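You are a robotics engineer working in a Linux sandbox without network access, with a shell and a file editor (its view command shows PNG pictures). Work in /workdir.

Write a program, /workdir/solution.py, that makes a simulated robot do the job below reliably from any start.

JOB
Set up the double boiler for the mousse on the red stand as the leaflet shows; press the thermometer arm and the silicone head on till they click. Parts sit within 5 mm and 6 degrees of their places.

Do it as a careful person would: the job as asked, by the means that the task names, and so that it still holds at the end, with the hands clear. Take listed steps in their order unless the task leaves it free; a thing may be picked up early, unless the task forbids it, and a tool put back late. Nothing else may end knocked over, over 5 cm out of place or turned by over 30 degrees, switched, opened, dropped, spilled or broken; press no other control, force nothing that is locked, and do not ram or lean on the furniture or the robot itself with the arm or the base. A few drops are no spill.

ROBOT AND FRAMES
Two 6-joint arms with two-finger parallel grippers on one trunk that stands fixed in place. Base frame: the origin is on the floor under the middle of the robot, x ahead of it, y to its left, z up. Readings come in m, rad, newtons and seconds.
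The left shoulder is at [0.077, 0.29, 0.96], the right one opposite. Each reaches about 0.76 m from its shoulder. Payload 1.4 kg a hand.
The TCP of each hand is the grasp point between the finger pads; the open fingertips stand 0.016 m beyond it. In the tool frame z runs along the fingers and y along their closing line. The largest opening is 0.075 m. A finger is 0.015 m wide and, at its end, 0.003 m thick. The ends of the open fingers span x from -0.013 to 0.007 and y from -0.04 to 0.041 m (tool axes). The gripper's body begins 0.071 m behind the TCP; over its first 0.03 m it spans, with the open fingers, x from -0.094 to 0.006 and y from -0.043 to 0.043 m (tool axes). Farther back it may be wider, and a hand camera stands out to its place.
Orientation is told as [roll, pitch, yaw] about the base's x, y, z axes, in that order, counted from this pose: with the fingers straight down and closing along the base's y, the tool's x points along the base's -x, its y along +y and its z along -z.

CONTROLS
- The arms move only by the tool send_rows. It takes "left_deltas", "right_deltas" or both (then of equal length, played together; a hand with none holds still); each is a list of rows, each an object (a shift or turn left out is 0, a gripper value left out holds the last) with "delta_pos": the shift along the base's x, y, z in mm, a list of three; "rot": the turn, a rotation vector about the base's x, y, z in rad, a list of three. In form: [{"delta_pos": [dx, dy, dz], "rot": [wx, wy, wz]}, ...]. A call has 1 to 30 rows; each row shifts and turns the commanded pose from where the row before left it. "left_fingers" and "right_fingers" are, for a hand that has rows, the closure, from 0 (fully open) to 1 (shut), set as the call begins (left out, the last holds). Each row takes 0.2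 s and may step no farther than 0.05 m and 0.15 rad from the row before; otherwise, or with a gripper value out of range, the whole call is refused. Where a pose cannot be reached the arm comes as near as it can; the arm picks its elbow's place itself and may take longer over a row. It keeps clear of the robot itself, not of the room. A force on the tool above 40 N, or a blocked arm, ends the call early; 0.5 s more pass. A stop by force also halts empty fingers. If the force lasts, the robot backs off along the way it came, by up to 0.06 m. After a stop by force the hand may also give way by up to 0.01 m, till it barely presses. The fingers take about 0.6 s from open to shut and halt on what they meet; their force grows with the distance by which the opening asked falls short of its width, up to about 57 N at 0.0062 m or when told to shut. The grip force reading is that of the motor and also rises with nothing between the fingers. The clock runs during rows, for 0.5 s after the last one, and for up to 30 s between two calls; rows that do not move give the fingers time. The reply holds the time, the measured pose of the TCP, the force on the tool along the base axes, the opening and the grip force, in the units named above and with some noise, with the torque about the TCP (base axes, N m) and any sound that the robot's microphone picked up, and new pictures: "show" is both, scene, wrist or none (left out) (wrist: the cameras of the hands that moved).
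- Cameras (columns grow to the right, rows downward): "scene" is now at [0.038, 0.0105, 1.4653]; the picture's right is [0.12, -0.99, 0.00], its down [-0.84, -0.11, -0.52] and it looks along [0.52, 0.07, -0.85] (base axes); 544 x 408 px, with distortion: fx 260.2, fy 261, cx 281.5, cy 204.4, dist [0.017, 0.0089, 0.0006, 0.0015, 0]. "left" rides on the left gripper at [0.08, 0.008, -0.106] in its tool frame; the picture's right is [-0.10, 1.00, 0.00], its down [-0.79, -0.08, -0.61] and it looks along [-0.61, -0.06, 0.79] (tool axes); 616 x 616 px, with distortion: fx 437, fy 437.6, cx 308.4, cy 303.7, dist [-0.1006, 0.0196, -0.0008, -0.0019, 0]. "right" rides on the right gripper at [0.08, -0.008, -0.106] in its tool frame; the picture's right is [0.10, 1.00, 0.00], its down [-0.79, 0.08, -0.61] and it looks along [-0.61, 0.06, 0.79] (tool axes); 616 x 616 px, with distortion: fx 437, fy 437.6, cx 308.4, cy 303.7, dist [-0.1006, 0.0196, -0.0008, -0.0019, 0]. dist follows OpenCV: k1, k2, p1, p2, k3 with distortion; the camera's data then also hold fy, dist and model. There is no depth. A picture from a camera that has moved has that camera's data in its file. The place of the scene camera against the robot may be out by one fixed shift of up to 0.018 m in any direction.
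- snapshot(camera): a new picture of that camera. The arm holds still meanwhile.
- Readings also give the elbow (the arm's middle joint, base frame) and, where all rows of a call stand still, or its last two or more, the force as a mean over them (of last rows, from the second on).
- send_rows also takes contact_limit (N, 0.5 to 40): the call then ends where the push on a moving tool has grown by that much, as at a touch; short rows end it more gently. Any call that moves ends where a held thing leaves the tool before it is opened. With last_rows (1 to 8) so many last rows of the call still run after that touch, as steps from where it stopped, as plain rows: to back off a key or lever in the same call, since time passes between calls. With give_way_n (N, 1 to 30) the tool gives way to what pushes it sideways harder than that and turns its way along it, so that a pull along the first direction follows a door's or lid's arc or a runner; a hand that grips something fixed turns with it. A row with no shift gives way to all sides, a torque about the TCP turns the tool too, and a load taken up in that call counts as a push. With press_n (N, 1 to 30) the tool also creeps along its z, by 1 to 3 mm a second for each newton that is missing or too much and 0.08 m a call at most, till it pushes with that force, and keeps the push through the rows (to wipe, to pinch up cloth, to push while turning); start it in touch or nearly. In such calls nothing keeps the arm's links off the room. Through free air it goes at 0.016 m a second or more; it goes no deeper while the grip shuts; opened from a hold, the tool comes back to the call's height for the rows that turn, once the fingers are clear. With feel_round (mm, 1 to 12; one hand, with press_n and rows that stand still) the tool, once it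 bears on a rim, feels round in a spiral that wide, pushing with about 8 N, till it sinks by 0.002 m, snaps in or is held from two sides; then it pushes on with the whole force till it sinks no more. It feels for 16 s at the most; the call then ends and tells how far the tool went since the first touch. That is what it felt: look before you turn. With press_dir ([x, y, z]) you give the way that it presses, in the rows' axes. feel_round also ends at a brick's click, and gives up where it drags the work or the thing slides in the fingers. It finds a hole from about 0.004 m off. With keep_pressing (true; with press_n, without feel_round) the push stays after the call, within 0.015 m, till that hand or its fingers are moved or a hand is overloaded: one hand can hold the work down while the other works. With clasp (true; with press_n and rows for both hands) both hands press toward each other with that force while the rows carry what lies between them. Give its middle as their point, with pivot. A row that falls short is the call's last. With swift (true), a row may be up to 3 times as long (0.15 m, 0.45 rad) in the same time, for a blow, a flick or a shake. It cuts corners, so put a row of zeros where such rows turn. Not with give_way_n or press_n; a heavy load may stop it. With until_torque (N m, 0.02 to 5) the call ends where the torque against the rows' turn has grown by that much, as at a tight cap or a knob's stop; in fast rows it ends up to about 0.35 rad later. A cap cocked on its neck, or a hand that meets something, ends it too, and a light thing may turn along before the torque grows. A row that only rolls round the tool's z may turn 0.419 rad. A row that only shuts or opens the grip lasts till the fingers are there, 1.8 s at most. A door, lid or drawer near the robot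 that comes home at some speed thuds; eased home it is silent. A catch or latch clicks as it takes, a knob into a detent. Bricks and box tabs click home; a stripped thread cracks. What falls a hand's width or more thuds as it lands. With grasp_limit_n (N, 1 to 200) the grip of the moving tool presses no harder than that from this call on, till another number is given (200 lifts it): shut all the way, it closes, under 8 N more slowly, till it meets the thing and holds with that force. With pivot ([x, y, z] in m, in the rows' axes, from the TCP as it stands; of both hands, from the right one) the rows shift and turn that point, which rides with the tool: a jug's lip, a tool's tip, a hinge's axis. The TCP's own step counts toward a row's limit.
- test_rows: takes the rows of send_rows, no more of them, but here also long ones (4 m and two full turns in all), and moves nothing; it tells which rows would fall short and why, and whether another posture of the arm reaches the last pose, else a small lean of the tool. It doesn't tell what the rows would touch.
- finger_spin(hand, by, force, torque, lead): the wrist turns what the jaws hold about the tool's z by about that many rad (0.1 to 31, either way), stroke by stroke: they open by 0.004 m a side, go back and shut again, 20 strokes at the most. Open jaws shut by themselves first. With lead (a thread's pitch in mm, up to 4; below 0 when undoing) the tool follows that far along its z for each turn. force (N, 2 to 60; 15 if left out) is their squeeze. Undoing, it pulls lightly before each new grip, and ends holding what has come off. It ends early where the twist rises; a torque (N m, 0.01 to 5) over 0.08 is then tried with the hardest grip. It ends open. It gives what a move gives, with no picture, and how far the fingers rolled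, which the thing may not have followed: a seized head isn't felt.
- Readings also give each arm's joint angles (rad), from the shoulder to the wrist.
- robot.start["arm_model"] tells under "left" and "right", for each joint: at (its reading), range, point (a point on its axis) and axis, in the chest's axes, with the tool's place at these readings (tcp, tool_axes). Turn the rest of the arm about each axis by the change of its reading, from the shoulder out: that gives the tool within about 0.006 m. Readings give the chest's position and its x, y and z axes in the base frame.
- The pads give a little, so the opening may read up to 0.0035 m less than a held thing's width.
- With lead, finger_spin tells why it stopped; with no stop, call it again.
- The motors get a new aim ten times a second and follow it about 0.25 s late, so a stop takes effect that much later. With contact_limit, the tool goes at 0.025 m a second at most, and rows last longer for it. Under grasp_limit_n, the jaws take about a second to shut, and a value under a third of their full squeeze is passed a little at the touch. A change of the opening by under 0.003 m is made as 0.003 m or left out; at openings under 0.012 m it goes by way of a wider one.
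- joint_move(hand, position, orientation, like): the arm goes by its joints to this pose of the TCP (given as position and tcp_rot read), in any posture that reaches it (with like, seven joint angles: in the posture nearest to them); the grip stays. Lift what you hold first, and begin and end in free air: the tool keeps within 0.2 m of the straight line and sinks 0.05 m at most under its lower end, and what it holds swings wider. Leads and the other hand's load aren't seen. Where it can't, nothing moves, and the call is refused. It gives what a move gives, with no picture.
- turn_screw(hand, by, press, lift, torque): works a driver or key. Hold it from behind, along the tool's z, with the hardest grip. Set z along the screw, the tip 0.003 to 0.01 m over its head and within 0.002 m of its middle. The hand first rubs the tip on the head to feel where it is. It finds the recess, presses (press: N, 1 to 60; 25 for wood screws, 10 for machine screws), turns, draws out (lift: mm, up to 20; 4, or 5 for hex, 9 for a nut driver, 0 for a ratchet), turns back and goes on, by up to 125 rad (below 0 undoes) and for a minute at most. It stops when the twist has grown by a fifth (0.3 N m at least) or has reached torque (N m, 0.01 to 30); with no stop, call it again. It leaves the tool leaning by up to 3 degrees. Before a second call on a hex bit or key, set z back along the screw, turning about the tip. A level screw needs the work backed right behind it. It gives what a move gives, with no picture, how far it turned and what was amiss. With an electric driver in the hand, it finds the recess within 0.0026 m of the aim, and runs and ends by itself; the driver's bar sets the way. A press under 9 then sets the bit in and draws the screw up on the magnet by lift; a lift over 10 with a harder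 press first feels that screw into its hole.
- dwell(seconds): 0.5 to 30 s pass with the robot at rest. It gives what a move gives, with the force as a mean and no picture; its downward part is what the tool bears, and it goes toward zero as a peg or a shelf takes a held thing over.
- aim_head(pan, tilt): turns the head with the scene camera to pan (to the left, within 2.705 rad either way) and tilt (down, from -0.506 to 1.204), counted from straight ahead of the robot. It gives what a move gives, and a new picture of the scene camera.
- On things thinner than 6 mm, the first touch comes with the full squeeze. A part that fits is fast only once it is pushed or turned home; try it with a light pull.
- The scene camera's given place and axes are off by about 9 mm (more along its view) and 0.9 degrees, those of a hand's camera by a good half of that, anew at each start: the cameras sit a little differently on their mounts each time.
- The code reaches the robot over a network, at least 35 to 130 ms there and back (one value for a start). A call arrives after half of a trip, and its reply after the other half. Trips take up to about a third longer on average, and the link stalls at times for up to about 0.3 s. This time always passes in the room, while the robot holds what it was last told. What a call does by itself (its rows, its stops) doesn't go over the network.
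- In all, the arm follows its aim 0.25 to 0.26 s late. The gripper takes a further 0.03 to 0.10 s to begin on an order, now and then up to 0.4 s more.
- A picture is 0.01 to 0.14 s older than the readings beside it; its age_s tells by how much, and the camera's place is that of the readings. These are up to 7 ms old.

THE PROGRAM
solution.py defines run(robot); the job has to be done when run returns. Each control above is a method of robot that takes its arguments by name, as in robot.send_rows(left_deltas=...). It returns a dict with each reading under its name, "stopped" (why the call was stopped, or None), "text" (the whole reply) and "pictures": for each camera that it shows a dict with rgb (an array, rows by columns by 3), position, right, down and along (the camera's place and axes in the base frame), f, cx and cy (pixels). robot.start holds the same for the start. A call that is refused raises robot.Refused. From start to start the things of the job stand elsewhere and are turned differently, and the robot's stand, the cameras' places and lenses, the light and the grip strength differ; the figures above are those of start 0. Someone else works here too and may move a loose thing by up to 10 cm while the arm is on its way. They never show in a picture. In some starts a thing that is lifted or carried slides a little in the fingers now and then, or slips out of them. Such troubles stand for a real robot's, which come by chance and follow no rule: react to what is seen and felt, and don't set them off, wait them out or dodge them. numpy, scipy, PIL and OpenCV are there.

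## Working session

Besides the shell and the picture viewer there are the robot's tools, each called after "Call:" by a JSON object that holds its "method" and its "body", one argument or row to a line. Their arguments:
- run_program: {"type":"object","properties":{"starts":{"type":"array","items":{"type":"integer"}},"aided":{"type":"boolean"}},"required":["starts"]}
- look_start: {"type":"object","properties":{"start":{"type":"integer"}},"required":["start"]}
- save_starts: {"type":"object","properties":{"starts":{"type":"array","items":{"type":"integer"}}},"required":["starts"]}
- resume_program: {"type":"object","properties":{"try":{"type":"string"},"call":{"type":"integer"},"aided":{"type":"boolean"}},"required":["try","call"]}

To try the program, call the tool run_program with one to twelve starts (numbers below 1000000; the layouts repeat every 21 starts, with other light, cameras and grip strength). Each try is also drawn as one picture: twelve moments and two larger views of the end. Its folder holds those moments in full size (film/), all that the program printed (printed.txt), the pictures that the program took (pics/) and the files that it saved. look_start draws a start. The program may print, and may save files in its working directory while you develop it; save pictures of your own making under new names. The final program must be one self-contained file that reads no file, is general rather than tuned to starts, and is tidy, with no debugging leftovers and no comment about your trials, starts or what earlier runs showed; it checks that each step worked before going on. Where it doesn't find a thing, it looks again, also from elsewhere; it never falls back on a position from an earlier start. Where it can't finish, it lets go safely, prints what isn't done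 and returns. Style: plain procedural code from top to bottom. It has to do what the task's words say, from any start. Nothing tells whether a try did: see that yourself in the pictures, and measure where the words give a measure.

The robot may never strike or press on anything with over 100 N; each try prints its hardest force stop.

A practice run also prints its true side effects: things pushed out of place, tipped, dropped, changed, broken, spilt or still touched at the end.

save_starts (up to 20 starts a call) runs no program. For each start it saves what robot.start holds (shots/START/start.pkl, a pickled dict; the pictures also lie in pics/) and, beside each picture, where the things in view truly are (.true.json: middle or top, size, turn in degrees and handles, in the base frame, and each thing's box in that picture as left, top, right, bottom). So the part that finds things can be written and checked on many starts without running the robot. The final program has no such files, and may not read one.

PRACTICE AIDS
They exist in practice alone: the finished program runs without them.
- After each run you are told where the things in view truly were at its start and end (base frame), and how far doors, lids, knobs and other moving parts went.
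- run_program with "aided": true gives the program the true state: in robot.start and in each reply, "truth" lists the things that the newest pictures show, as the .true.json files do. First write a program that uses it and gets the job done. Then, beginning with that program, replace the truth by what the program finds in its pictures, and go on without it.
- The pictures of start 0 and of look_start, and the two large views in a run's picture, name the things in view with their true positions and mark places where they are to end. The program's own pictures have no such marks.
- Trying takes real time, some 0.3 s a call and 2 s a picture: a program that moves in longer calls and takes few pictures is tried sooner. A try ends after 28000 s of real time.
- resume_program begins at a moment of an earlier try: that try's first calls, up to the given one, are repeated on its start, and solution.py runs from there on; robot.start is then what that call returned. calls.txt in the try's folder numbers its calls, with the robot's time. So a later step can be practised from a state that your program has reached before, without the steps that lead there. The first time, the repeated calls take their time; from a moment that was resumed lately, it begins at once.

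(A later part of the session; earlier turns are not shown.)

```bash
cd /workdir && cat src/70_find* src/90_run*
```

```text
# ---------------------------------------------------------------- finding the things

def fixtures(w):
    """The known things that stay where they are."""
    return [thing for thing in known(w) if thing.name not in w.steps]


def leeway_of(w, thing):
    """How far a thing may have slid in the fingers, or been nudged where it lies."""
    if thing.hand:
        return doubt(thing.pose, FINGERTIP, np.eye(3), [0.004, 0.0007, 0.004, 0.05, 0.1, 0.04])
    height, tilt = (0.002, 0.03) if thing.kind.vessel else (0.006, 0.004 / thing.kind.radius)
    spread = [0.008, 0.008, height, tilt, tilt, 0.1] if thing.kind.grips else [0.006, 0.006, 0, 0, 0, 0.03]
    return doubt(pose_of(w, thing), middle_of(w, thing), np.eye(3), spread) / (1 + 2 * thing.on_stand)


def watch(w, pics, *things):
    """Follows the fixtures and the given things in pictures. Gives how much was seen of the last one."""
    for thing in fixtures(w) + [thing for thing in things if thing.name in w.steps]:
        if thing.name == "leaflet":
            loosen(w, thing, leeway_of(w, thing) / 9)
        least = 0.1 if thing.name == "stand" else 0.2 if thing.name in w.steps else 0.35
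        thing.seen = sum(observe(w, pic, thing, leeway_of(w, thing), least=least) for pic in pics)
        if abs(thing.seen) > 0.18 and not thing.hand:
            thing.missed = thing.seen < 0
    return things[-1].seen if things else 0


def sample(image, pixels):
    return cv2.remap(image, pixels.astype("f4").reshape(-1, *pixels.shape[-2:]), None, cv2.INTER_LINEAR).squeeze()


def note_grey(w, pic):
    """Notes how a camera shows the bare table round the stand; colours are told against that."""
    points = apply(w.things["stand"].pose, np.mgrid[-0.2:0.2:0.015, -0.23:0.4:0.015, 0:1].reshape(3, -1).T)
    points = points[distances(gather(solids_of(w, known(w))), points).min(0) > 0.015]
    points = apply(inverse(camera_pose(w, pic)), points)
    w.greys[pic.camera] += list(sample(pic.image, project(pic, points))[in_sight(pic, points, blockers(w, pic))])


def colours_at(w, pic, pixels):
    return sample(pic.image, pixels) - np.median(w.greys[pic.camera] or pic.image[::8, ::8].reshape(-1, 3), axis=0)


def suits(shape, colours):
    spread = [0.45, 0.07, 0.07] + np.abs(shape.colour) * [0, 0.3, 0.35]
    return 1 / (1 + (((colours - shape.colour) / spread) ** 2).sum(-1) ** 2)


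def halo(points, gap):
    """Sixteen points that lie just outside some points of a plane."""
    ways = np.array([rz(a)[:2, 0] for a in np.arange(16) * np.pi / 8])
    return points[(points @ ways.T).argmax(0)] + gap * ways


def unclaimed(w, pic, thing, points):
    """Which points (camera axes) are in sight with no other known thing close behind them."""
    camera = camera_pose(w, pic)
    down = -points @ camera[2, :3]
    return in_sight(pic, points * (np.minimum(camera[2, 3] - TABLE, down + 0.012) / down)[:, None], blockers(w, pic, thing))


def explained(w, pic, but):
    """A mask of the picture that is 1 along the outlines of the other things that have been found."""
    mask = np.zeros(pic.image.shape[:2], "f4")
    for thing in known(w):
        if thing is not but and max(thing.merits, default=thing.kind.radius > 0.18) > 0.7:
            T = inverse(camera_pose(w, pic)) @ pose_of(w, thing)
            edges = showing(thing.kind, inverse(T)[:3, 3])
            edges = edges[in_sight(pic, apply(T, edges[:, :3]))]
            ends = edges[:, None, :3] + (edges[:, 3:6] * edges[:, 13:])[:, None] * [[-1], [1]]
            cv2.polylines(mask, list(project(pic, apply(T, ends)).round().astype("i4")), False, 1, 4)
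    return mask


def stencil(w, pic, shape, T, level):
    """Where a shape's outline, core and surround show on a level plane, and which map is to be read for each point."""
    camera = camera_pose(w, pic)
    eye = camera[:3, 3]
    edges = showing(shape, apply(inverse(T), eye))[::2]
    _, normals, lengths, _ = imaged(pic, edges, inverse(camera) @ T)
    shares = lengths * (normals @ np.linalg.inv(normals.T * lengths @ normals / lengths.sum() + np.eye(2) / 10) * normals).sum(1)
    k = np.searchsorted(np.cumsum(shares) / shares.sum(), (np.arange(60) + 0.5) / 60)
    ways = np.round(np.arctan2(normals[k, 1], normals[k, 0]) / np.pi * WAYS) % WAYS
    rays = apply(T, np.vstack([edges[k, :3], shape.core[:20]])) - eye
    points = (eye + rays * (level - eye[2]) / rays[:, 2:])[:, :2]
    return np.vstack([points, halo(points, 0.005)]), np.r_[ways, [WAYS] * 20, [WAYS + 1] * 16]


def likely_poses(w, pic, thing, rest, mask):
    """Slides a thing's outline over the whole table at every turn; gives scores and frames of the best spots."""
    shape, cell, tile, rim = thing.kind, 0.002, 60, 300
    level = apply(lying(shape, rest, 0, 0, 0, TABLE + shape.floor), shape.points)[:, 2].mean()
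    grid = np.moveaxis(np.mgrid[:360, :660, :1][..., 0], 0, -1) * cell + [0.18, -0.64, level]
    points = apply(inverse(camera_pose(w, pic)), grid)
    free = unclaimed(w, pic, thing, points[1::3, 1::3].reshape(-1, 3)).reshape(120, 220).repeat(3, 0).repeat(3, 1)
    pixels, slack = project(pic, points), 0.8 + 0.0014 * pic.focal[0] / np.linalg.norm(points, axis=2)
    near = np.stack([1 / (1 + (sample(far, pixels) / slack) ** 2) for far in pic.far])
    colour, plain = suits(shape, colours_at(w, pic, pixels)), suits(shape, np.zeros(3))
    near *= 1 - 0.6 * sample(mask, pixels)
    maps = np.concatenate([near - 0.6 * near.mean(0) - 0.12, (1 - 0.8 * plain) * np.array([colour - 0.5, 0.2 - colour])])
    maps = np.pad((maps * free).astype("f4"), [(0, 0), (rim, rim), (rim, rim)])
    reached = np.hypot(grid[..., 0] - 0.06, np.abs(grid[..., 1]) - 0.3) < 0.77 + (not shape.grips)
    span = shape.yaws / (shape.turns if rest % 180 == 0 else 1)
    scores, yaws = np.zeros((2, *free.shape), "f4")
    for i, j in np.ndindex(grid.shape[0] // tile, grid.shape[1] // tile):
        part = np.s_[i * tile:(i + 1) * tile, j * tile:(j + 1) * tile]
        if ((colour[part] + 0.5 * plain > 0.4) & free[part] & reached[part]).sum() < 20:
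            continue
        middle = grid[part].mean((0, 1))[:2]
        for yaw in np.linspace(-span, span, int(2 * span * min(shape.radius, 0.15) / 0.006) + 1, endpoint=False):
            spots, layers = stencil(w, pic, shape, lying(shape, rest, yaw, *middle, TABLE + shape.floor), level)
            cells = np.c_[layers, np.clip(((spots - middle) / cell).round(), -rim, rim) + rim + [i * tile, j * tile]]
            score = sum(maps[k, a:a + tile, b:b + tile] for k, a, b in cells.astype(int).tolist()) / 60
            yaws[part][score > scores[part]] = yaw
            scores[part] = np.maximum(scores[part], score)
    peaks = (scores == cv2.dilate(scores, np.ones((19, 19), np.uint8))) & (scores > 0.15) & reached
    return [(score, lying(shape, rest, yaw, x, y, TABLE + shape.floor))
            for score, yaw, (x, y, _) in sorted(zip(scores[peaks], yaws[peaks], grid[peaks].tolist()))[-12:]]


def come_to_rest(w, thing, T, eye):
    """Moves a frame along the line of sight until the thing lies on the table or on a board."""
    boards = gather([table_solid()] + solids_of(w, [other for other in known(w) if other.kind.flat and thing.kind.grips]))
    ray = unit(eye - apply(T, thing.kind.middle))
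    points = apply(T, np.vstack([thing.kind.points, thing.kind.core]))
    for rise in np.arange(0, 0.023, 0.001) - thing.kind.floor:
        if distances(boards, points + rise * ray / ray[2]).min() > -0.0005:
            return shifted(T, rise * ray / ray[2])
    return T


def merit_of(w, pic, thing, found, mask):
    """How surely a fit shows the thing: by its outline, above all where that matches least, and by its colour."""
    shape = thing.kind
    core = apply(found.T, shape.core)
    free = unclaimed(w, pic, thing, core)
    inside = suits(shape, colours_at(w, pic, project(pic, core))) @ free / max(free.sum(), 0.5 * found.share * len(core))
    around = suits(shape, colours_at(w, pic, halo(project(pic, apply(found.T, shape.points)), 5))).mean()
    plain = suits(shape, np.zeros(3))
    flaws = 0.6 * max(0.6 - inside - 0.55 * plain * free.mean(), 0) + 0.4 * max(around - 0.15 - plain, 0)
    others = gather([table_solid(-0.01)] + solids_of(w, [other for other in known(w) if other is not thing and sure(other)]))
    flaws += min((distances(others, apply(camera_pose(w, pic), core)).min(0) < -0.002).mean(), 0.2)
    flaws += 0.6 * max(found.hits @ sample(mask, found.pixels) - 0.05, 0)
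    return 0.6 * found.match + 0.4 * found.weakest - 0.15 * (1 - found.share) - flaws


def spot(w, pic, thing, least, guesses=()):
    """Searches a picture for a thing; if it is found with more than the least merit, its place is noted.

    In doubt, a thing lies in its usual way, and a utensil points as it was last known to.
    """
    shape, eye, mask = thing.kind, camera_pose(w, pic)[:3, 3], explained(w, pic, thing)
    unusual = 0.03 if thing.handled or shape.rests[0] else 0.12
    scored = [(score - unusual * (i > 0), i, T) for i, rest in enumerate(shape.rests)
              for score, T in likely_poses(w, pic, thing, rest, mask)]
    scored.sort(key=lambda entry: -entry[0])
    poses = [(0, T) for T in guesses] + [(i, come_to_rest(w, thing, T, eye)) for score, i, T in scored[:12]
                                         if score > scored[0][0] - 0.15]
    poses += [(i, turned(T, rz(np.pi), apply(T, shape.middle))) for i, T in poses[:3] if shape.floor]
    tilt = 0.004 / shape.radius if shape.grips and not shape.vessel else 0.005
    before, best = (thing.pose, thing.on_stand, w.P.copy()), None
    for i, T in poses:
        middle = apply(T, shape.middle)
        spread = (doubt(T, middle, np.eye(3), [0.003, 0.003, 0.0007, tilt, tilt, 0.005 / shape.radius])
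                  + doubt(T, middle, turn_onto(UP, unit(eye - middle)), [0, 0, 0.004 * (tilt > 0.01), 0, 0, 0]))
        set_pose(w, thing, T, spread)
        found = sighting(w, pic, thing, least=0.42 if shape.radius > 0.06 else 0.65)
        if found and found.surprise < 25:
            merit = merit_of(w, pic, thing, found, mask) - unusual * (i > 0) - 0.07 * (shape.floor * T[:3, 2] @ thing.heading < 0)
            if merit > least:
                least, best = merit, (T, spread, found)
    thing.pose, thing.on_stand, w.P = before
    if best:
        T, spread, found = best
        anywhere = doubt(T, apply(T, shape.middle), np.eye(3), [0.1, 0.1, 0, 0, 0, 0.15])
        set_pose(w, thing, T, spread + anywhere)
        narrow, wide = [found.information + np.linalg.inv(found.covariance + more) for more in (0, anywhere)]
        correct(w, found.A, found.covariance + anywhere, np.linalg.solve(wide, narrow @ found.change), found.information)
        thing.merits = [] if pic.camera == "scene" else [least]
    return bool(best)


def sure(thing):
    return sum(sorted(thing.merits)[-2:]) > 1.5 or sum(sorted(thing.merits)[-3:]) > 1.95


def take_stock(w, pic, wanted):
    """Checks what is known against a picture, and searches it for the wanted things that aren't sure yet."""
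    for thing in known(w):
        large = thing.kind.radius > 0.15
        if thing.name == "leaflet":
            loosen(w, thing, leeway_of(w, thing) / 9)
        observe(w, pic, thing, None if sure(thing) and thing.kind.vessel else leeway_of(w, thing), least=0.15 if large else 0.5)
        found = thing in wanted and sighting(w, pic, thing, tries=0, least=0.42 if thing.kind.radius > 0.06 else 0.65)
        if found:
            thing.merits.append(merit_of(w, pic, thing, found, explained(w, pic, thing)))
            if not sure(thing) and np.mean(thing.merits) < 0.5:
                thing.pose, thing.merits = None, []
    for thing in wanted:
        if not sure(thing) and max(thing.merits, default=0) < 0.87:
            guesses = [goal_of(w, thing)] if thing.handled else []
            if thing.name == "thermometer" and w.things["rest"].pose is not None:
                guesses.append(w.things["rest"].pose @ frame(HOLDER))
            spot(w, pic, thing, max(np.mean(thing.merits or [0]) + 0.04, 0.58), guesses)


def look_down(w, point, distance, but=None):
    """A hand's picture of a point from about straight above, or at least from well aside the direction `but`."""
    def liking(rays, q):
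        return 6 * rays[:, 2] + 0.5 * q[:, 5] ** 2 + (0 if but is None else 25 * np.maximum(rays @ but - 0.8, 0))

    return look(w, SIDE, point, distance, (0, 0.9), liking=liking)


def confirm(w, wanted):
    """Looks closely at each thing that isn't sure yet; what isn't there is forgotten again."""
    for thing in wanted:
        ray = None
        for _ in range(3):
            if thing.pose is not None and not sure(thing):
                point = middle_of(w, thing)
                pic = look_down(w, point, np.array([0.27, 0.33]) + thing.kind.radius, ray)
                if pic:
                    ray = unit(point - camera_pose(w, pic)[:3, 3])
                    take_stock(w, pic, wanted)
        if not sure(thing):
            thing.pose, thing.merits = None, []


def overview(w, wanted):
    """Takes the arms out of the scene camera's way, and searches its picture for things."""
    for hand in SIDE:
        park(w, hand)
    pic = photograph(w, "scene")[0]
    for thing in wanted:
        if thing.pose is None and spot(w, pic, thing, 0.5) and thing.name == "stand":
            note_grey(w, pic)


def sweep(w, wanted, thorough=False):
    """Goes over the table with the hands' cameras until the wanted things are found."""
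    for side in (1, -1):
        for x, y in [(-0.15, 0.11), (-0.15, 0.34), (0.12, 0.34), (0.1, 0.13)]:
            if thorough or any(thing.pose is None for thing in wanted):
                point = apply(w.centre, [x, side * y, 0]) + w.rng.normal(0, [0.015, 0.015, 0])
                pic = look_down(w, point, (0.36, 0.42))
                if pic:
                    take_stock(w, pic, wanted)


def find(w, wanted):
    """Searches for things, first in the scene camera's picture, then all over the table."""
    for search in (overview, sweep, sweep, None):
        confirm(w, wanted)
        if search and any(thing.pose is None for thing in wanted):
            search(w, wanted)


def look_round(w, thing, *beside):
    """Looks at a thing from one side after another until it is plain whether it is there; True if it is."""
    point, rays, seen = middle_of(w, thing), [], 0

    def liking(new, q):
        return 2 * new[:, 2] + sum(15 * np.maximum(new @ ray - 0.7, 0) for ray in rays)

    for _ in range(3):
        distance = np.array([0.19, 0.27]) + 1.2 * thing.kind.radius
        pic = abs(seen) < 0.7 and look(w, SIDE, point, distance, (0.2, 1), liking=liking, but=[thing.name])
        if pic:
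            rays.append(unit(point - camera_pose(w, pic)[:3, 3]))
            seen += watch(w, [pic], *beside, thing)
    return seen > 0


def find_again(w, thing):
    """Makes sure of a thing that was missed. While it is sought, the hands keep above the height of its top."""
    if thing.lost or not look_round(w, thing):
        lost = [other for other in known(w) if other is thing or (other.on_stand and thing.name == "stand")]
        top = max(apply(pose_of(w, other), other.kind.points)[:, 2].max() for other in lost) - TABLE
        point, before = np.r_[middle_of(w, thing)[:2], TABLE + 0.02], (thing.pose, thing.on_stand)
        w.clutter, thing.heading = 0.11 if thing.kind.grips else max(top, 0.11), pose_of(w, thing)[:3, 2]
        thing.pose, thing.merits = None, []
        try:
            pic = look_down(w, point, np.array([0.3, 0.37]) + thing.kind.radius)
            if pic:
                take_stock(w, pic, [thing])
            find(w, [thing])
        finally:
            w.clutter, found = 0, thing.pose is not None
            if not found:
                thing.pose, thing.on_stand = before
        if not found and (thing.kind.grips or thing.name == "stand"):
            thing.missed = thing.lost = True
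            raise Setback(f"the {thing.name} is not to be seen")
    thing.missed = False


def check_fixtures(w):
    for thing in fixtures(w):
        if thing.missed:
            find_again(w, thing)


def calibrate(w, hand):
    """Learns an arm's errors by looking at the stand from four postures that differ as much as they can."""
    stand, postures = w.things["stand"], []

    def liking(rays, q):
        return -1.5 * np.min([np.linalg.norm(q - other, axis=1) for other in postures], axis=0, initial=2)

    for _ in range(6):
        pic = look(w, [hand], apply(stand.pose, 0.03 * UP), (0.3, 0.42), (0.2, 1 if postures else 0.6), liking=liking)
        if pic and not postures:
            observe_fingers(w, pic)
        found = pic and sighting(w, pic, stand, tries=6)
        if found and found.match > 0.66 and found.surprise < 35:
            correct(w, found.A, found.covariance, found.change, found.information)
            note_grey(w, pic)
            postures.append(w.arms[hand].q)
        if len(postures) == 4:
            park(w, hand)
            return True
    return False


def survey(w):
    """Finds the stand and the leaflet, calibrates both arms on the stand and finds all other things."""
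    for hand in SIDE:
        observe_fingers(w, study(w.robot.start["pictures"][hand], hand))
    stand, leaflet, *others = w.things.values()
    x, P = w.x, w.P
    for pan, tilt in [(0, 0.85), (0.3, 0.95), (-0.3, 0.95), (0, 1)]:
        w.x, w.P, stand.pose, leaflet.pose = x.copy(), P.copy(), None, None
        overview(w, [stand, leaflet])
        if stand.pose is not None and leaflet.pose is not None and all(calibrate(w, hand) for hand in SIDE):
            break
        w.robot.aim_head(pan=pan, tilt=tilt)
    else:
        raise Setback("the stand or the leaflet is not to be seen")
    w.centre = stand.pose
    sweep(w, others, thorough=True)
    find(w, others)
    points = np.vstack([apply(pose_of(w, thing), thing.kind.points) for thing in known(w)])
    w.left_limit = max(w.left_limit, points[:, 1].max() + 0.02)
    w.clutter, w.table = 0, ConvexHull(points[:, :2]).equations
    lacking = [name for name in w.steps if w.things[name].pose is None]
    if lacking:
        raise Setback("not to be seen: " + ", ".join(lacking))
    for thing in known(w):
        thing.first = pose_of(w, thing)


# ---------------------------------------------------------------- the job

def is_done(w, thing):
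    return thing.on_stand and not thing.missed and sits(w, thing)


def free_hands(w):
    """After a setback: lays a held thing back where it came from, and takes the hands up out of the way."""
    for hand, arm in w.arms.items():
        arm.bound = []
        for _ in range(2):
            try:
                if arm.held:
                    lift(w, arm.held)
                    lay_down(w, arm.held, arm.origin)
                T = tool_pose(w, hand)
                if T[2, 3] < TABLE + 0.15:
                    travel(w, hand, over(w, hand, T, UP, TABLE + 0.19 - T[2, 3], moving_balls(w, hand)))
            except Setback as setback:
                print(setback)


def bring(w, thing, early=False):
    """Works on a part until it is seen to sit in its place or, if early, until it lies within easy reach."""
    for _ in range(9):
        try:
            check_fixtures(w)
            if thing.missed:
                find_again(w, thing)
            if is_done(w, thing) or thing.clicked:
                return
            if thing.kind.pushes and not thing.pushed and is_near(w, thing, 0.005, 0.7 * thing.kind.lead, 0.2):
                push_on(w, thing)
                continue
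            move = choose_move(w, thing, early)
            pick(w, thing, move)
            if move.final:
                put_in(w, thing, move)
            else:
                lift(w, thing)
                lay_down(w, thing, move.stop)
                if early:
                    return
        except Setback as setback:
            print(setback)
            free_hands(w)
            thing.missed = True
            if thing.hand:
                break
    raise Setback(f"the {thing.name} could not be put in its place")


def assemble(w):
    """Goes through the leaflet's steps. Parts that earlier ones would shut in are fetched forward first."""
    parts = [w.things[name] for name in w.steps]
    order_chunks(w)
    for thing in parts:
        if least_cost(ways_to_pick(w, thing, True)) > max(least_cost(ways_to_pick(w, thing)) + 3, 7):
            bring(w, thing, early=True)
    for i, thing in enumerate(parts):
        for part in parts[i::-1]:
            if part.kind is thing.kind:
                bring(w, part)


def run(robot):
    w = new_world(robot)
    try:
        survey(w)
        assemble(w)
    except Setback as setback:
        print(setback)
    for hand in SIDE:
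        try:
            park(w, hand)
        except Setback as setback:
            print(setback)
    left = [name for name in w.steps if not is_done(w, w.things[name])]
    print("Not done: " + ", ".join(left) if left else "The double boiler is set up.")
```

```bash
cd /workdir && cat src/40_vision* dev/log.py dev/tr.sh dev/mk.sh dev/ed.py dev/m1.py; ls; ls runs | tail -12
```

```text
# ---------------------------------------------------------------- fitting outlines to pictures

WAYS = 12
BODY_ROW = 458


def tones(rgb):
    """Brightness, redness and blueness on a log scale, so that light and shade matter little."""
    mix = np.array([[1 / 3, 1, -0.4], [1 / 3, -1, -0.4], [1 / 3, 0, 0.8]], np.float32)
    return np.log(cv2.GaussianBlur(np.asarray(rgb, np.float32), (0, 0), 0.7) + 25) @ mix


def edge_distances(image):
    """For each direction of edge, every pixel's distance to the nearest such edge; and the grain in grey levels."""
    smooth = cv2.GaussianBlur(image, (0, 0), 0.7)
    gx, gy = cv2.Sobel(smooth, -1, 1, 0) / 8, cv2.Sobel(smooth, -1, 0, 1) / 8
    xx, yy, xy = (gx * gx).sum(2), (gy * gy).sum(2), (gx * gy).sum(2)
    strength, angle = np.sqrt(xx + yy) * np.exp(smooth[..., 0]), np.arctan2(2 * xy, xx - yy) / 2
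    grain = max(np.median(np.linalg.norm(image - smooth, axis=2) * np.exp(smooth[..., 0])), 0.15)
    gx, gy = [(20 * strength * f(angle) / grain).astype(np.int16) for f in (np.cos, np.sin)]
    edge = cv2.Canny(gx, gy, 70, 115, L2gradient=True) > 0
    maps = [~(edge & (np.abs(np.cos(angle - k * np.pi / WAYS)) > np.cos(0.3))) for k in range(WAYS)]
    return np.stack([cv2.distanceTransform(m.astype(np.uint8), cv2.DIST_L2, 3) for m in maps]), grain


def study(shot, camera):
    image = tones(shot["rgb"])[:None if camera == "scene" else BODY_ROW]
    far, grain = edge_distances(image)
    return SimpleNamespace(camera=camera, image=image, far=far, grain=grain, told=read_camera(shot), dist=shot["dist"],
                           focal=np.array([shot["f"], shot["fy"]]), centre=np.array([shot["cx"], shot["cy"]]))


def photograph(w, *cameras):
    """Pictures of the scene camera or of the hands' cameras, taken at rest together with fresh readings."""
    still = {"left" if camera == "scene" else camera: [{"delta_pos": [0, 0, 0]}] for camera in cameras}
    reply = send(w, still, show="scene" if "scene" in cameras else "wrist")
    return [study(reply["pictures"][camera], camera) for camera in cameras]


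def project(pic, points):
    z = np.maximum(points[..., 2], 1e-3)
    x, y = points[..., 0] / z, points[..., 1] / z
    r = np.minimum(x * x + y * y, 3)
    k1, k2, p1, p2 = pic.dist[:4]
    scale = 1 + r * (k1 + k2 * r)
    return np.stack([x * scale + 2 * p1 * x * y + p2 * (r + 2 * x * x),
                     y * scale + 2 * p2 * x * y + p1 * (r + 2 * y * y)], -1) * pic.focal + pic.centre


def behind(hulls, eye, points, grow, mouth=None):
    """Which points the hulls hide from the eye; a mouth (radius, height) lets it look inside."""
    hidden = np.zeros(len(points), bool)
    for faces in hulls:
        a, b = faces[:, :3] @ eye + faces[:, 3] - grow, points @ faces[:, :3].T + faces[:, 3] - grow
        i = np.flatnonzero(~((a > 0) & (b > 0)).any(1))
        share = a / (a - b[i] + 1e-12)
        hidden[i] |= np.where(a > 0, share, 0).max(1) < np.where(b[i] > 0, share, 1).min(1)
    if mouth:
        crossing = points + (eye - points) * (mouth[1] - points[:, 2:]) / (eye[2] - points[:, 2:])
        hidden &= (np.maximum(np.hypot(*points.T[:2]), np.hypot(*crossing.T[:2])) > mouth[0]) | (points[:, 2] < 0.002)
    return hidden


def blockers(w, pic, but=None):
    """The things, fingers and arms that may stand in a camera's way, in its frame."""
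    to_camera = inverse(camera_pose(w, pic))
    shapes = [(thing.kind, to_camera @ pose_of(w, thing), None if but and but.kind.glass else thing.kind.mouth)
              for thing in known(w) if thing is not but and not thing.kind.glass]
    balls = []
    for hand, arm in w.arms.items():
        shapes.append((finger_shape(round(arm.width, 3)), to_camera @ tool_pose(w, hand), None))
        if hand != pic.camera:
            balls.append(arm_balls(hand, true_joints(w, hand), tool_balls(hand, OPEN)[:23]))
    balls = np.vstack(balls)
    return shapes, np.c_[apply(to_camera, balls[:, :3]), balls[:, 3]]


def in_sight(pic, points, blocking=((), np.zeros((0, 4)))):
    pixels = project(pic, points)
    seen = (points[:, 2] > 0.02) & (pixels > 4).all(1) & (pixels < np.array(pic.image.shape[1::-1]) - 5).all(1)
    rays = unit(points)
    for shape, T, mouth in blocking[0]:
        near = seen & (np.linalg.norm(np.cross(rays, apply(T, shape.middle)), axis=1) < shape.radius + 0.06)
        seen[near] = ~behind(shape.screens, inverse(T)[:3, 3], apply(inverse(T), points[near]), 0.0007, mouth)
    middles, radii = blocking[1][:, :3], blocking[1][:, 3]
    along = rays @ middles.T
    covered = (along > 0) & (along < np.linalg.norm(points, axis=1)[:, None])
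    return seen & ~(covered & ((middles ** 2).sum(1) - along ** 2 < radii ** 2)).any(1)


def showing(shape, eye):
    """The edge samples that show from a place in the shape's frame; inner edges count for less than the outline."""
    edges = shape.edges
    toward = unit(eye - edges[:, :3])
    first, second = (toward * edges[:, 6:9]).sum(1), (toward * edges[:, 9:12]).sum(1)
    outline = (first > 0) != (second > 0)
    keep = outline | ((edges[:, 12] > 0) & (first > 0.12) & (second > 0.12))
    edges = edges[keep]
    edges[~outline[keep], 13] *= 0.4
    return edges[~behind(shape.hulls, eye, edges[:, :3], -0.0004, shape.mouth)]


def imaged(pic, edges, T):
    """Pixels, normals and lengths of edge samples, and how the pixels move with the frame."""
    points = apply(T, edges[:, :3])
    pixels = project(pic, points)
    D = np.stack([(project(pic, points + 1e-5 * T[:3, k]) - pixels) / 1e-5 for k in range(3)], -1)
    along = np.einsum("nij,nj->ni", D, edges[:, 3:6])
    moves = np.concatenate([D, np.cross(edges[:, None, :3], D)], 2)
    return pixels, unit(along) @ [[0, 1], [-1, 0]], np.linalg.norm(along, axis=1) * edges[:, 13], moves


def telling(normals, lengths, moves, covariance):
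    """Shares of the samples in a score: those that alone pin some motion down count for more."""
    J = np.einsum("ni,nij->nj", normals, moves)
    lever = lengths * (J @ np.linalg.inv(J.T @ (J * lengths[:, None]) / 300 + np.linalg.inv(covariance)) * J).sum(1)
    return 0.6 * lengths / lengths.sum() + 0.4 * lever / lever.sum()


def rough_fit(rng, pic, edges, T, covariance):
    """Searches the likely frames for the one whose outline lies nearest to edges of the same direction."""
    pixels, normals, lengths, moves = imaged(pic, edges, T)
    k = np.searchsorted(np.cumsum(telling(normals, lengths, moves, covariance)), (np.arange(160) + 0.5) / 160)
    way = np.round(np.arctan2(normals[k, 1], normals[k, 0]) / np.pi * WAYS).astype(int) % WAYS
    L = np.linalg.cholesky(covariance)
    _, reach, modes = np.linalg.svd((moves[k] @ L).reshape(-1, 6) / np.sqrt(len(k)), full_matrices=False)
    L = L @ modes.T
    shifts = (moves[k] @ L).reshape(-1, 6).T
    tries = rng.normal(size=(int(np.clip(100 * reach[0], 300, 2000)), 6)) * (reach > reach[0] / 4)
    slack = max(reach[0] / 5, 1.5)
    while True:
        at = (pixels[k] + 0.5 + (tries @ shifts).reshape(len(tries), -1, 2)).astype(int)
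        far = pic.far[way, np.clip(at[..., 1], 0, pic.far.shape[1] - 1), np.clip(at[..., 0], 0, pic.far.shape[2] - 1)]
        score = (1 / (1 + (far / max(slack, 1.2)) ** 2)).mean(1) - 0.003 * (tries ** 2).sum(1)
        tries = np.repeat(tries[np.argsort(-score)[:30]], 12, 0)
        if slack < 0.5:
            return T @ twist(L @ tries[0])
        tries[1:] += rng.normal(size=tries[1:].shape) * np.minimum(0.6 * slack / (reach + 1e-9), 0.6)
        slack *= 0.8


def nearest_edges(pic, pixels, normals, reach):
    """How far along each normal the likeliest edge lies; far out where there is none."""
    steps = np.arange(-reach - 1, reach + 1.01, 0.5)
    profile = 0
    for aside in (-1.5, 0, 1.5):
        at = ((pixels + aside * normals @ [[0, 1], [-1, 0]])[:, None] + steps[:, None] * normals[:, None]).astype("f4")
        profile = profile + cv2.remap(pic.image, at, None, cv2.INTER_CUBIC, borderMode=cv2.BORDER_REPLICATE) / 3
    change = profile[:, 2:] - profile[:, :-2]
    slope = np.linalg.norm(change, axis=2)
    crisp = np.linalg.norm(change[:, 1:-1] - change.mean(1, keepdims=True), axis=2) * np.exp(profile[:, 2:-2, 0])
    a, b, c, steps = slope[:, :-2], slope[:, 1:-1], slope[:, 2:], steps[2:-2]
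    merit = ((b >= a) & (b > c) & (crisp > 3.5 * pic.grain)) * np.sqrt(b) / (1 + (2 * steps / reach) ** 2)
    best = np.arange(len(pixels)), merit.argmax(1)
    a, b, c = a[best], b[best], c[best]
    return np.where(merit[best] > 0, steps[best[1]] + 0.25 * (a - c) / np.minimum(a - 2 * b + c, -1e-9), 99)


def fine_fit(pic, edges, T, expected, covariance):
    """Draws an outline onto the edges beside it; gives the frame, the share that matches and what was learnt."""
    prior = np.linalg.inv(covariance)
    for reach in (4, 3, 2, 2):
        pixels, normals, lengths, moves = imaged(pic, edges, T)
        J = np.einsum("ni,nij->nj", normals, moves)
        offsets = nearest_edges(pic, pixels, normals, reach)
        step, change = np.zeros(6), untwist(inverse(expected) @ T)
        for _ in range(4):
            weighted = J.T * lengths / 10 / (1 + ((offsets - J @ step) / (0.35 * reach)) ** 2) ** 2
            step = np.linalg.solve(weighted @ J + prior, weighted @ offsets - prior @ change)
        T = T @ twist(step)
    change = untwist(inverse(expected) @ T)
    hits = np.clip(1.6 - np.abs(offsets - J @ step), 0, 1)
    by_direction = np.linalg.solve((normals.T * lengths) @ normals + np.eye(2), (normals.T * lengths * hits) @ normals)
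    hits *= telling(normals, lengths, moves, covariance)
    return SimpleNamespace(T=T, change=change, information=weighted @ J, surprise=change @ prior @ change, hits=hits,
                           pixels=pixels, match=hits.sum(), weakest=np.linalg.eigvals(by_direction).real.min())


def fit(rng, pic, shape, expected, covariance, blocking=((), np.zeros((0, 4))), tries=2, least=0.25):
    """The best fit of a shape near an expected frame (camera axes), or None if too little of it is in sight."""
    def sighted(T):
        edges = showing(shape, inverse(T)[:3, 3])
        seen = in_sight(pic, apply(T, edges[:, :3]), blocking)
        return edges[seen], edges[seen, 13].sum() / edges[:, 13].sum()

    edges, share = sighted(expected)
    if share < least:
        return None
    fits = [(fine_fit(pic, edges, expected, expected, covariance), share)]
    for _ in range(tries):
        if max(found.match for found, _ in fits) > 0.9:
            break
        T = rough_fit(rng, pic, edges, expected, covariance)
        there, share = sighted(T)
        if share > 0.7 * least:
            fits.append((fine_fit(pic, there, rough_fit(rng, pic, there, T, covariance / 9), expected, covariance), share))
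    best, best.share = max(fits, key=lambda pair: pair[0].match - 0.004 * pair[0].surprise)
    return best


def sighting(w, pic, thing, leeway=0, **options):
    """Fits a thing where the filter expects it, with more leeway if given."""
    pose, camera = pose_of(w, thing), camera_pose(w, pic)
    A = adjoint(inverse(pose)) @ (thing_sway(w, thing) - camera_sway(w, pic))
    middle = apply(pose, thing.kind.middle)
    blur = np.linalg.norm(middle - camera[:3, 3]) * 0.35 / pic.focal[0]
    axes = turn_onto(UP, unit(middle - camera[:3, 3]))
    spread = [blur, blur, blur * (2 + 0.12 / thing.kind.radius)] + [0.001 + blur / thing.kind.radius] * 3
    covariance = A @ w.P @ A.T + doubt(pose, middle, axes, spread) + leeway
    found = fit(w.rng, pic, thing.kind, inverse(camera) @ pose, covariance, blockers(w, pic, thing), **options)
    if found:
        found.A, found.covariance = A, covariance
    return found


def observe(w, pic, thing, leeway=None, **options):
    """Takes a picture's word on a thing. Gives the share of it that is in sight, below zero if it is not there.

    With leeway, the thing is taken to have moved within it if it then fits clearly better.
    """
    found = sighting(w, pic, thing, **options)
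    if found is None:
        return 0
    if leeway is not None and (found.match < 0.85 or found.surprise > 15):
        moved = sighting(w, pic, thing, leeway, **options)
        gain = 0.05 + 0.03 / moved.share - 0.004 * found.surprise
        if moved.match > max(thing.kind.match + 0.05, found.match + gain) and moved.surprise < 35:
            found = moved
            loosen(w, thing, leeway)
    if found.match < thing.kind.match or found.surprise > 35:
        return -found.share * np.clip(10 * (thing.kind.match - found.match), 0.3, 1)
    correct(w, found.A, found.covariance, found.change, found.information)
    return found.share * (found.weakest > 0.3)


def observe_fingers(w, pic):
    """Learns from the outline of the fingers how a hand's camera sits on its mount."""
    arm = w.arms[pic.camera]
    mount = camera_mount(w, pic.camera)
    A = np.zeros((6, len(w.x)))
    A[:, arm.at + MOUNT] = -adjoint(mount)
    covariance = A @ w.P @ A.T + np.diag([0.0003] * 3 + [0.006] * 3) ** 2
    found = fit(w.rng, pic, finger_shape(round(arm.width, 3)), inverse(mount), covariance, tries=8)
    if found and found.match > 0.6:
        correct(w, A, covariance, found.change, found.information)
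        return True
    return False



# ==== development logging
import pickle as _pk, time as _tm, traceback as _tb
np.set_printoptions(precision=1, suppress=True, linewidth=220)
LOG = []; EV = []; _W = []; NPIC = [0]
def say(*a): print(f"[{len(LOG)-1} t{LOG[-1]['t']:.0f} p{NPIC[0]-1}]", *a, file=_OUT, flush=True)
def _snap():
    if not _W: return None
    w = _W[0]
    return dict(x=w.x.copy(), P=w.P.copy(), things={t.name: (t.pose, t.hand, list(t.merits), {k: getattr(t, k, None) for k in ('first', 'on_stand', 'lost', 'pushed', 'missed', 'handled', 'clicked', 'puts', 'heading')}) for t in w.things.values()}, arms={h: dict(q=a.q, slack=a.slack, width=a.width) for h, a in w.arms.items()},
                misc={k: getattr(w, k, None) for k in ('clutter', 'centre', 'steps', 'left_limit', 'table')}, greys={c: [np.median(g, 0)] if g else [] for c, g in w.greys.items()})
class _Robot:
    def __init__(s, r): s.r = r; s.start = r.start; s.Refused = r.Refused; LOG.append({k: v for k, v in r.start.items() if k != 'pictures'})
    def __getattr__(s, n):
        def f(**k):
            r = getattr(s.r, n)(**k); e = dict(r); e['call'] = (n, k); e['pictures'] = {}
            for c, p in r['pictures'].items():
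                e['pictures'][c] = {**p, 'rgb': cv2.imencode('.png', p['rgb'])[1]}; NPIC[0] += 1
            LOG.append(e)
            odd = [l for l in r['text'].split('\n') if l.split(':')[0] not in r or 'heard' in l]
            if r['stopped'] or odd: say('REPLY', r['stopped'], odd)
            return r
        return f
def _wrap(name, after=None, before=None):
    if name not in globals(): return
    g = globals()[name]
    def f(*a, **k):
        b = before(*a, **k) if before else None
        r = g(*a, **k)
        if after: after(r, b, *a, **k)
        return r
    globals()[name] = f
_wrap('new_world', lambda r, b, *a: _W.append(r))
_wrap('photograph', lambda r, b, *a: (LOG[-1].update(state=_snap()), [setattr(p, 'n', NPIC[0] - len(LOG[-1]['pictures']) + list(LOG[-1]['pictures']).index(p.camera)) for p in r]))
_wrap('sighting', lambda r, b, w, pic, t, leeway=0, **k: r and (EV.append((getattr(pic, 'n', -1), t.name, r.T, r.match)), say(f"   see {pic.camera[0]}{getattr(pic, 'n', -1)} {t.name} m{r.match:.2f} w{r.weakest:.2f} s{r.surprise:.0f} sh{r.share:.2f}", 'wide' * (np.ndim(leeway) > 0), pose_of(w, t)[:3, :3] @ r.change[:3] * 1000, np.degrees(r.change[3:]))))
_wrap('observe_fingers', lambda r, b, w, pic: say('fingers', pic.camera, r, w.x[w.arms[pic.camera].at + MOUNT] * 1000))
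_wrap('settle', lambda r, b, w, h, T, p, play, *a, **k: say(f'   settle {r} n{len(LOG)-b}', miss(w, h, T, p) * 1000, 'bias', w.arms[h].bias * 1000), lambda *a, **k: len(LOG))
_wrap('choose_move', lambda r, b, w, t, *a, **k: say('MOVE', t.name, r.hand, f'final {r.final} cost {r.cost:.1f} grip', r.grip.centre * 1000, 'from', pose_of(w, t)[:3, 3] * 1000, 'to', r.stop[:3, 3] * 1000, 'q', np.degrees(joints_for(r.hand, pose_of(w, t) @ r.turn @ r.grip.tool)).round(), np.degrees(joints_for(r.hand, r.stop @ r.grip.tool)).round()))
_wrap('sink', lambda r, b, w, t, place, h, push, **k: say(f'   sink to {h*1000:.0f} push {push}:', untwist(inverse(place) @ pose_of(w, t)) * [1000, 1000, 1000, 57.3, 57.3, 57.3], 'F', LOG[-1][t.hand + '_contact_force']))
_wrap('work_fingers', lambda r, b, w, h, width, *a: say(f'   fingers {h} {width*1000:.0f} -> {w.arms[h].width*1000:.1f}', LOG[-1][h + '_grasp_force']))
_wrap('press_home', lambda r, b, w, h, *a, **k: say('   press', r, [(round(e[h + '_position'][2] * 1000, 1), round(e[h + '_contact_force'][2])) for e in LOG[b - 1:]]), lambda *a, **k: len(LOG))
_wrap('drive', lambda r, b, w, h, path, push=0, *a, **k: LOG[-1].update(drive=dict(h=h, q0=b[0], bias=b[1], fr=b[2], goal=path[-1], q=true_joints(w, h), push=np.max(push), n=len(path), ok=r, way=getattr(w.arms[h], 'way', 0), held=w.arms[h].held and w.arms[h].held.name)), lambda w, h, *a, **k: (true_joints(w, h), w.arms[h].bias, w.arms[h].friction))
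_wrap('spot', lambda r, b, w, pic, t, *a, **k: r and say('FOUND', t.name, pic.camera, getattr(pic, 'n', -1), middle_of(w, t) * 1000, [round(float(m), 2) for m in t.merits], 'tilt', round(np.degrees(np.arccos(t.pose[2, 2] * .99999)))))
_wrap('put_in', lambda r, b, w, t, *a: say('PLACED', t.name, place_error(w, t) * [1e3, 1e3, 1e3, 57.3, 57.3, 57.3], 'click' * bool(t.clicked), 'MISSED' * bool(t.missed)))
_wrap('find_again', lambda r, b, w, t: say('AGAIN done', t.name, (middle_of(w, t) - b) * 1000, place_error(w, t) * [1e3, 1e3, 1e3, 57.3, 57.3, 57.3] if t.on_stand else ''), lambda w, t: (say('AGAIN', t.name), middle_of(w, t))[1])
_wrap('survey', lambda r, b, w: (LOG[-1].update(surveyed=_snap()), say('SURVEYED', [(t.name[-5:], [int(100 * m) for m in t.merits]) for t in known(w) if t.merits])))
_init = Setback.__init__
Setback.__init__ = lambda s, *a: (_init(s, *a), say('SETBACK', *a))[0]
_run = run
def run(robot):
    global _OUT
    _OUT = open('trace.txt', 'w'); t0 = _tm.process_time()
    try: _run(_Robot(robot))
    finally:
        say('END cpu', round(_tm.process_time() - t0))
        _pk.dump(dict(log=LOG, ev=EV, end=_snap()), open('dev.pkl', 'wb'))
#!/bin/bash
# tr.sh RUN_START [from-call] [to-call] [all] : trace, without sightings unless "all"
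f=$(printf "/workdir/runs/%03d_start%s/trace.txt" ${1%_*} ${1#*_})
awk -v a=${2:-0} -v b=${3:-99999} '{n=substr($1,2)+0; if(n>=a&&n<=b)print}' $f | if [ "$4" = all ]; then cat; elif [ -n "$4" ]; then grep -E "$4"; else grep -v "see \|settle"; fi | sed 's/  */ /g;s/\[ /[/g;s/\. /  /g;s/ t[0-9]* / /;s/  */ /g;s/thermometer/th/;s/spatula/sp/' | cut -c1-${W:-170}
#!/bin/bash
# mk.sh final | mk.sh [extra dev files]
cd /workdir
if [ "$1" = final ]; then cat src/*.py > solution.py; else cat src/*.py "$@" dev/log.py > solution.py; fi
python3 -c "exec(open('solution.py').read())" && wc -l solution.py
def ed(f,*pairs):
    import glob
    f=glob.glob('/workdir/src/'+f+'*')[0] if f[0].isdigit() else '/workdir/'+f
    s=open(f).read()
    for a,b in zip(pairs[::2],pairs[1::2]):
        if isinstance(a,tuple):
            i=s.index(a[0]);j=s.index(a[1],i+1) if a[1] else len(s);s=s[:i]+b+s[j:]
        else:
            assert s.count(a)==1,(f,s.count(a),a);s=s.replace(a,b)
    open(f,'w').write(s)
# when did things truly move (aided runs)
from r import *
for run in sys.argv[1:]:
    D=load(run);last={};print('==',run)
    for i,e in enumerate(D['log']):
        seen={}
        for t in e.get('truth') or []:
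            n=NAME.get(t['name'])
            if not n or n=='chunk': continue
            v=np.r_[np.array(t['centre'])*1000,t['yaw'],t['tilt']]
            if n in last and (np.linalg.norm((v-last[n][0])[:3])>4 or abs(v[3]-last[n][0][3])>3) and (n in('stand','rest','platter','leaflet') or 'all' in run or not last[n][2]):
                print(n,'calls',last[n][1],'-',i,'t',round(e['t']),last[n][0].round(),'->',v.round());last[n]=(v,i,True)
            last[n]=(v,i,last.get(n,[0,0,False])[2])
dev
pics
runs
shots
solution.py
src
start0
018_start6
019_start2
020_start1
020_start19
020_start2
020_start6
021_start21
021_start24
021_start25
021_start26
021_start27
021_start28
```

```bash
cd /workdir/dev && ./tr.sh 21_24 120 420 | cut -c1-150 | head -80
```

```text
[120 p39] fingers left 0 -> 4.4 50.4
[130 p45] sink to 27 push 3: [-2.5 -2.5 25.5 -0.3 -0.3 0.2] F [-0.1, 0.6, -0.7]
[132 p45] sink to 0 push 3: [-1.8 -1.5 -1.5 -0.2 -0.2 0.3] F [-3.6, 3.4, -0.2]
[134 p45] fingers left 31 -> 31.2 0.0
[136 p47] PLACED bowl [0.1 -2.2 -0.9 0.1 0.2 0 ] 
[136 p47] MOVE chunk 1 left final True cost 3.1 grip [0 0 5.] from [389.1 -118.6 740.3] to [517.3 141.3 787.5] q [53 63 59 41 101 31.] [17 53 67 55 71
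[151 p49] fingers left 0 -> 25.2 12.2
[165 p55] sink to 0 push 3: [-0.9 -1 -0.4 -0.2 0.2 -0 ] F [-6.5, 2.2, 3.0]
[167 p55] fingers left 42 -> 42.4 0.0
[169 p57] PLACED chunk 1 [-0.8 1.4 -0.1 0.5 0.4 -0.7] 
[169 p57] MOVE chunk 2 left final True cost 3.2 grip [0 0 5.] from [544.3 285.4 739.7] to [496.5 107.9 787.6] q [2 55 74 39 100 42.] [24 51 71 50 102 
[179 p59] fingers left 0 -> 25.2 12.7
[222 p73] sink to 0 push 3: [4 -5.3 6.8 -1.2 -0.9 0.1] F [1.3, -0.2, 7.4]
[276 p85] sink to 0 push 3: [16.7 -3.4 28.7 -1.6 -5.2 1.9] F [0.7, 1.7, 14.9]
[335 p97] sink to 0 push 3: [15.3 -8.2 20.2 -3.1 -3.7 1.4] F [1.3, 2.2, 12.6]
[394 p109] sink to 0 push 3: [14.7 -4.2 17.4 -1.9 -3.5 1.4] F [1.3, 2.3, 12.1]
[395 p109] SETBACK the chunk 2 does not go in
[403 p112] sink to 0 push 1.5: [5 -0.7 8 -0.4 -1.5 0.6] F [-5.9, 1.4, 8.4]
[405 p112] fingers left 32 -> 32.4 0.1
[407 p112] AGAIN chunk 2
[409 p113] AGAIN done chunk 2 [-7.9 -5.3 -5.5] 
[409 p113] MOVE chunk 2 left final True cost 2.7 grip [0 0 5.] from [541.1 283.6 743.3] to [495.6 106.5 787.3] q [3 51 81 34 101 45.] [24 51 71 50 102
```

```bash
cd /workdir/dev && ./tr.sh 21_24 179 280 "settle|sink|chunk|REPLY" | cut -c1-170 | head -50; cat c4.py
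```

```text
[181 p60] see l60 chunk 2 m0.91 w0.71 s1 sh0.66 [-0.3 -0 -0.5] [-0.1 1.3 -0.2]
[185 p63] see l63 chunk 2 m0.67 w0.65 s0 sh0.68 [0 0 -0.] [-0.1 0 -0 ]
[185 p63] see l63 chunk 2 m0.76 w0.48 s2 sh0.70 wide [3.7 1.6 -2.5] [0.2 -1 -0.1]
[185 p63] see r62 chunk 2 m0.61 w0.55 s0 sh0.68 [0.2 0.1 -0 ] [0 0 0.]
[185 p63] see r62 chunk 2 m0.67 w0.58 s0 sh0.46 wide [0.7 0.4 -0.1] [-0.2 -0.3 0 ]
[187 p63] settle True n2 [-1 -0.3 -0.7] bias [-2.8 -0.6 -0.5 -7.3 -1 -1.8]
[189 p65] see l65 chunk 2 m0.12 w0.03 s0 sh0.41 [-0 -0 0.] [0 0 0.]
[189 p65] see l65 chunk 2 m0.60 w0.23 s1 sh0.55 wide [-2 -1.1 -1.7] [0.6 3.6 0.1]
[191 p65] settle True n2 [-0.3 -0.7 0.1] bias [-3.8 -0.1 1.4 -6.8 -0.9 -2.2]
[192 p67] see l67 chunk 2 m0.57 w0.47 s0 sh0.45 [0 0.1 -0.1] [0 0.1 -0.1]
[192 p67] see l67 chunk 2 m0.67 w0.24 s3 sh0.66 wide [-0.6 -0.6 6.3] [0.1 2.7 0.5]
[193 p67] settle True n1 [-0.4 0.5 0.5] bias [-2.9 0.6 1 -7.4 1.1 -2.1]
[194 p69] see l69 chunk 2 m0.08 w0.04 s0 sh0.40 [0 -0 -0.] [-0.1 0 -0.2]
[194 p69] see l69 chunk 2 m0.63 w0.16 s9 sh0.62 wide [4.6 2.9 6.5] [1.3 12.4 0.8]
[202 p69] settle False n8 [4.9 -0.8 7.9] bias [-2.9 0.6 1 -7.4 1.1 -2.1]
[203 p71] see l71 chunk 2 m0.25 w0.11 s0 sh0.67 [-0.1 0.2 -0.1] [-0.4 0.1 -1.2]
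[203 p71] see l71 chunk 2 m0.74 w0.26 s8 sh0.31 wide [-0.9 -1.1 -10.8] [0.7 3.6 -0.3]
[211 p71] settle False n8 [3.8 -0.4 2 ] bias [-2.9 0.6 1 -7.4 1.1 -2.1]
[212 p73] see l73 chunk 2 m0.38 w0.24 s0 sh0.31 [0.1 0.1 -0.1] [0.2 -0.2 -0.1]
[212 p73] see l73 chunk 2 m0.76 w0.20 s0 sh0.31 wide [-0.2 -0.1 -0.9] [1.1 1.4 0.4]
[220 p73] settle False n8 [3.6 -1.2 2.8] bias [-2.9 0.6 1 -7.4 1.1 -2.1]
[222 p73] sink to 0 push 3: [4 -5.3 6.8 -1.2 -0.9 0.1] F [1.3, -0.2, 7.4]
[225 p75] see l75 chunk 2 m0.70 w0.32 s14 sh0.83 [-0.9 0.8 2.7] [-1.2 16 -3.5]
[225 p75] see l75 chunk 2 m0.76 w0.47 s3 sh0.83 wide [5 3.1 1.1] [-1 14.2 -1.9]
[225 p75] see r74 chunk 2 m0.20 w0.12 s0 sh0.55 [0.2 0.1 -0 ] [0 0 -0.]
[225 p75] see r74 chunk 2 m0.74 w0.37 s7 sh0.63 wide [5.1 3.3 9.5] [-0.3 -3.9 0.3]
[228 p75] settle False n3 [17.1 8 29.8] bias [-2.9 0.6 1 -7.4 1.1 -2.1]
[230 p77] see l77 chunk 2 m0.55 w0.31 s0 sh0.79 [-1.2 -0.6 0.4] [0 0.4 -0.2]
[230 p77] see l77 chunk 2 m0.84 w0.30 s1 sh0.63 wide [-1.8 -1.7 -2.7] [-0.3 -1.8 -0.3]
[230 p77] see r76 chunk 2 m0.41 w0.29 s0 sh0.23 [-0.4 -0.2 -0 ] [-0 0.1 -0 ]
[230 p77] see r76 chunk 2 m0.58 w0.50 s1 sh0.27 wide [0 0.2 3.3] [-0.3 -1.3 0.4]
[238 p77] settle False n8 [11.9 4.7 21.9] bias [-2.9 0.6 1 -7.4 1.1 -2.1]
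[239 p79] see l79 chunk 2 m0.33 w0.19 s0 sh0.65 [-1.4 -0.6 -0 ] [0 0.5 -0.1]
[239 p79] see l79 chunk 2 m0.90 w0.69 s4 sh0.38 wide [-0.5 -0.2 -7.6] [-1.1 -0.4 -0.3]
[239 p79] see r78 chunk 2 m0.51 w0.47 s1 sh0.41 [-2.5 -1 -0.8] [0.2 2.6 0.5]
[239 p79] see r78 chunk 2 m0.55 w0.51 s0 sh0.32 wide [-2.5 -1.3 -1.2] [0.1 1.6 -0.1]
[247 p79] settle False n8 [10.6 1.7 13.9] bias [-2.9 0.6 1 -7.4 1.1 -2.1]
[248 p81] see l81 chunk 2 m0.89 w0.65 s0 sh0.62 [0 -0.1 -0.8] [-0.1 3.9 -0.2]
[248 p81] see r80 chunk 2 m0.46 w0.36 s0 sh0.40 [0.1 -0.1 -0 ] [0 0 -0.4]
[248 p81] see r80 chunk 2 m0.51 w0.39 s0 sh0.31 wide [0.8 0.3 -0.6] [-0 0.6 -0.3]
[256 p81] settle False n8 [13.1 6 19.2] bias [-2.9 0.6 1 -7.4 1.1 -2.1]
[257 p83] see l83 chunk 2 m0.83 w0.62 s0 sh0.64 [-0.1 -0 -0 ] [-0 0 -0.]
[257 p83] see l83 chunk 2 m0.86 w0.63 s0 sh0.44 wide [0.5 0.5 0 ] [-0.2 0.3 0.1]
[257 p83] see r82 chunk 2 m0.45 w0.38 s0 sh0.24 [-0.1 -0 -0 ] [0 0 0.]
[257 p83] see r82 chunk 2 m0.55 w0.53 s2 sh0.49 wide [-4.3 -2.6 -4.2] [0.2 -0.4 0.7]
[265 p83] settle False n8 [14.6 7.2 21.4] bias [-2.9 0.6 1 -7.4 1.1 -2.1]
[266 p85] see l85 chunk 2 m0.80 w0.57 s0 sh0.64 [-0 0 -0.] [-0 0 -0.]
[266 p85] see l85 chunk 2 m0.82 w0.54 s0 sh0.44 wide [-1 -0.7 -0 ] [-0.1 -0.2 -0 ]
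[266 p85] see r84 chunk 2 m0.44 w0.38 s0 sh0.23 [-0 -0 -0.] [-0 0 0.1]
[266 p85] see r84 chunk 2 m0.44 w0.40 s3 sh0.49 wide [-3.6 -2.3 -6.4] [0.2 0.9 0.2]
from r import *
D=load(sys.argv[1])
for c in eval(sys.argv[2]):
    d=D['log'][c].get('drive')
    if d: print(c,d['h'],d['n'],'move',((d['goal']-d['q0'])*1000).round(),'short',((d['goal']-d['q'])*1000).round(),'b',(d['bias']*1000).round(),'fr',(d['fr']*1000).round())
```

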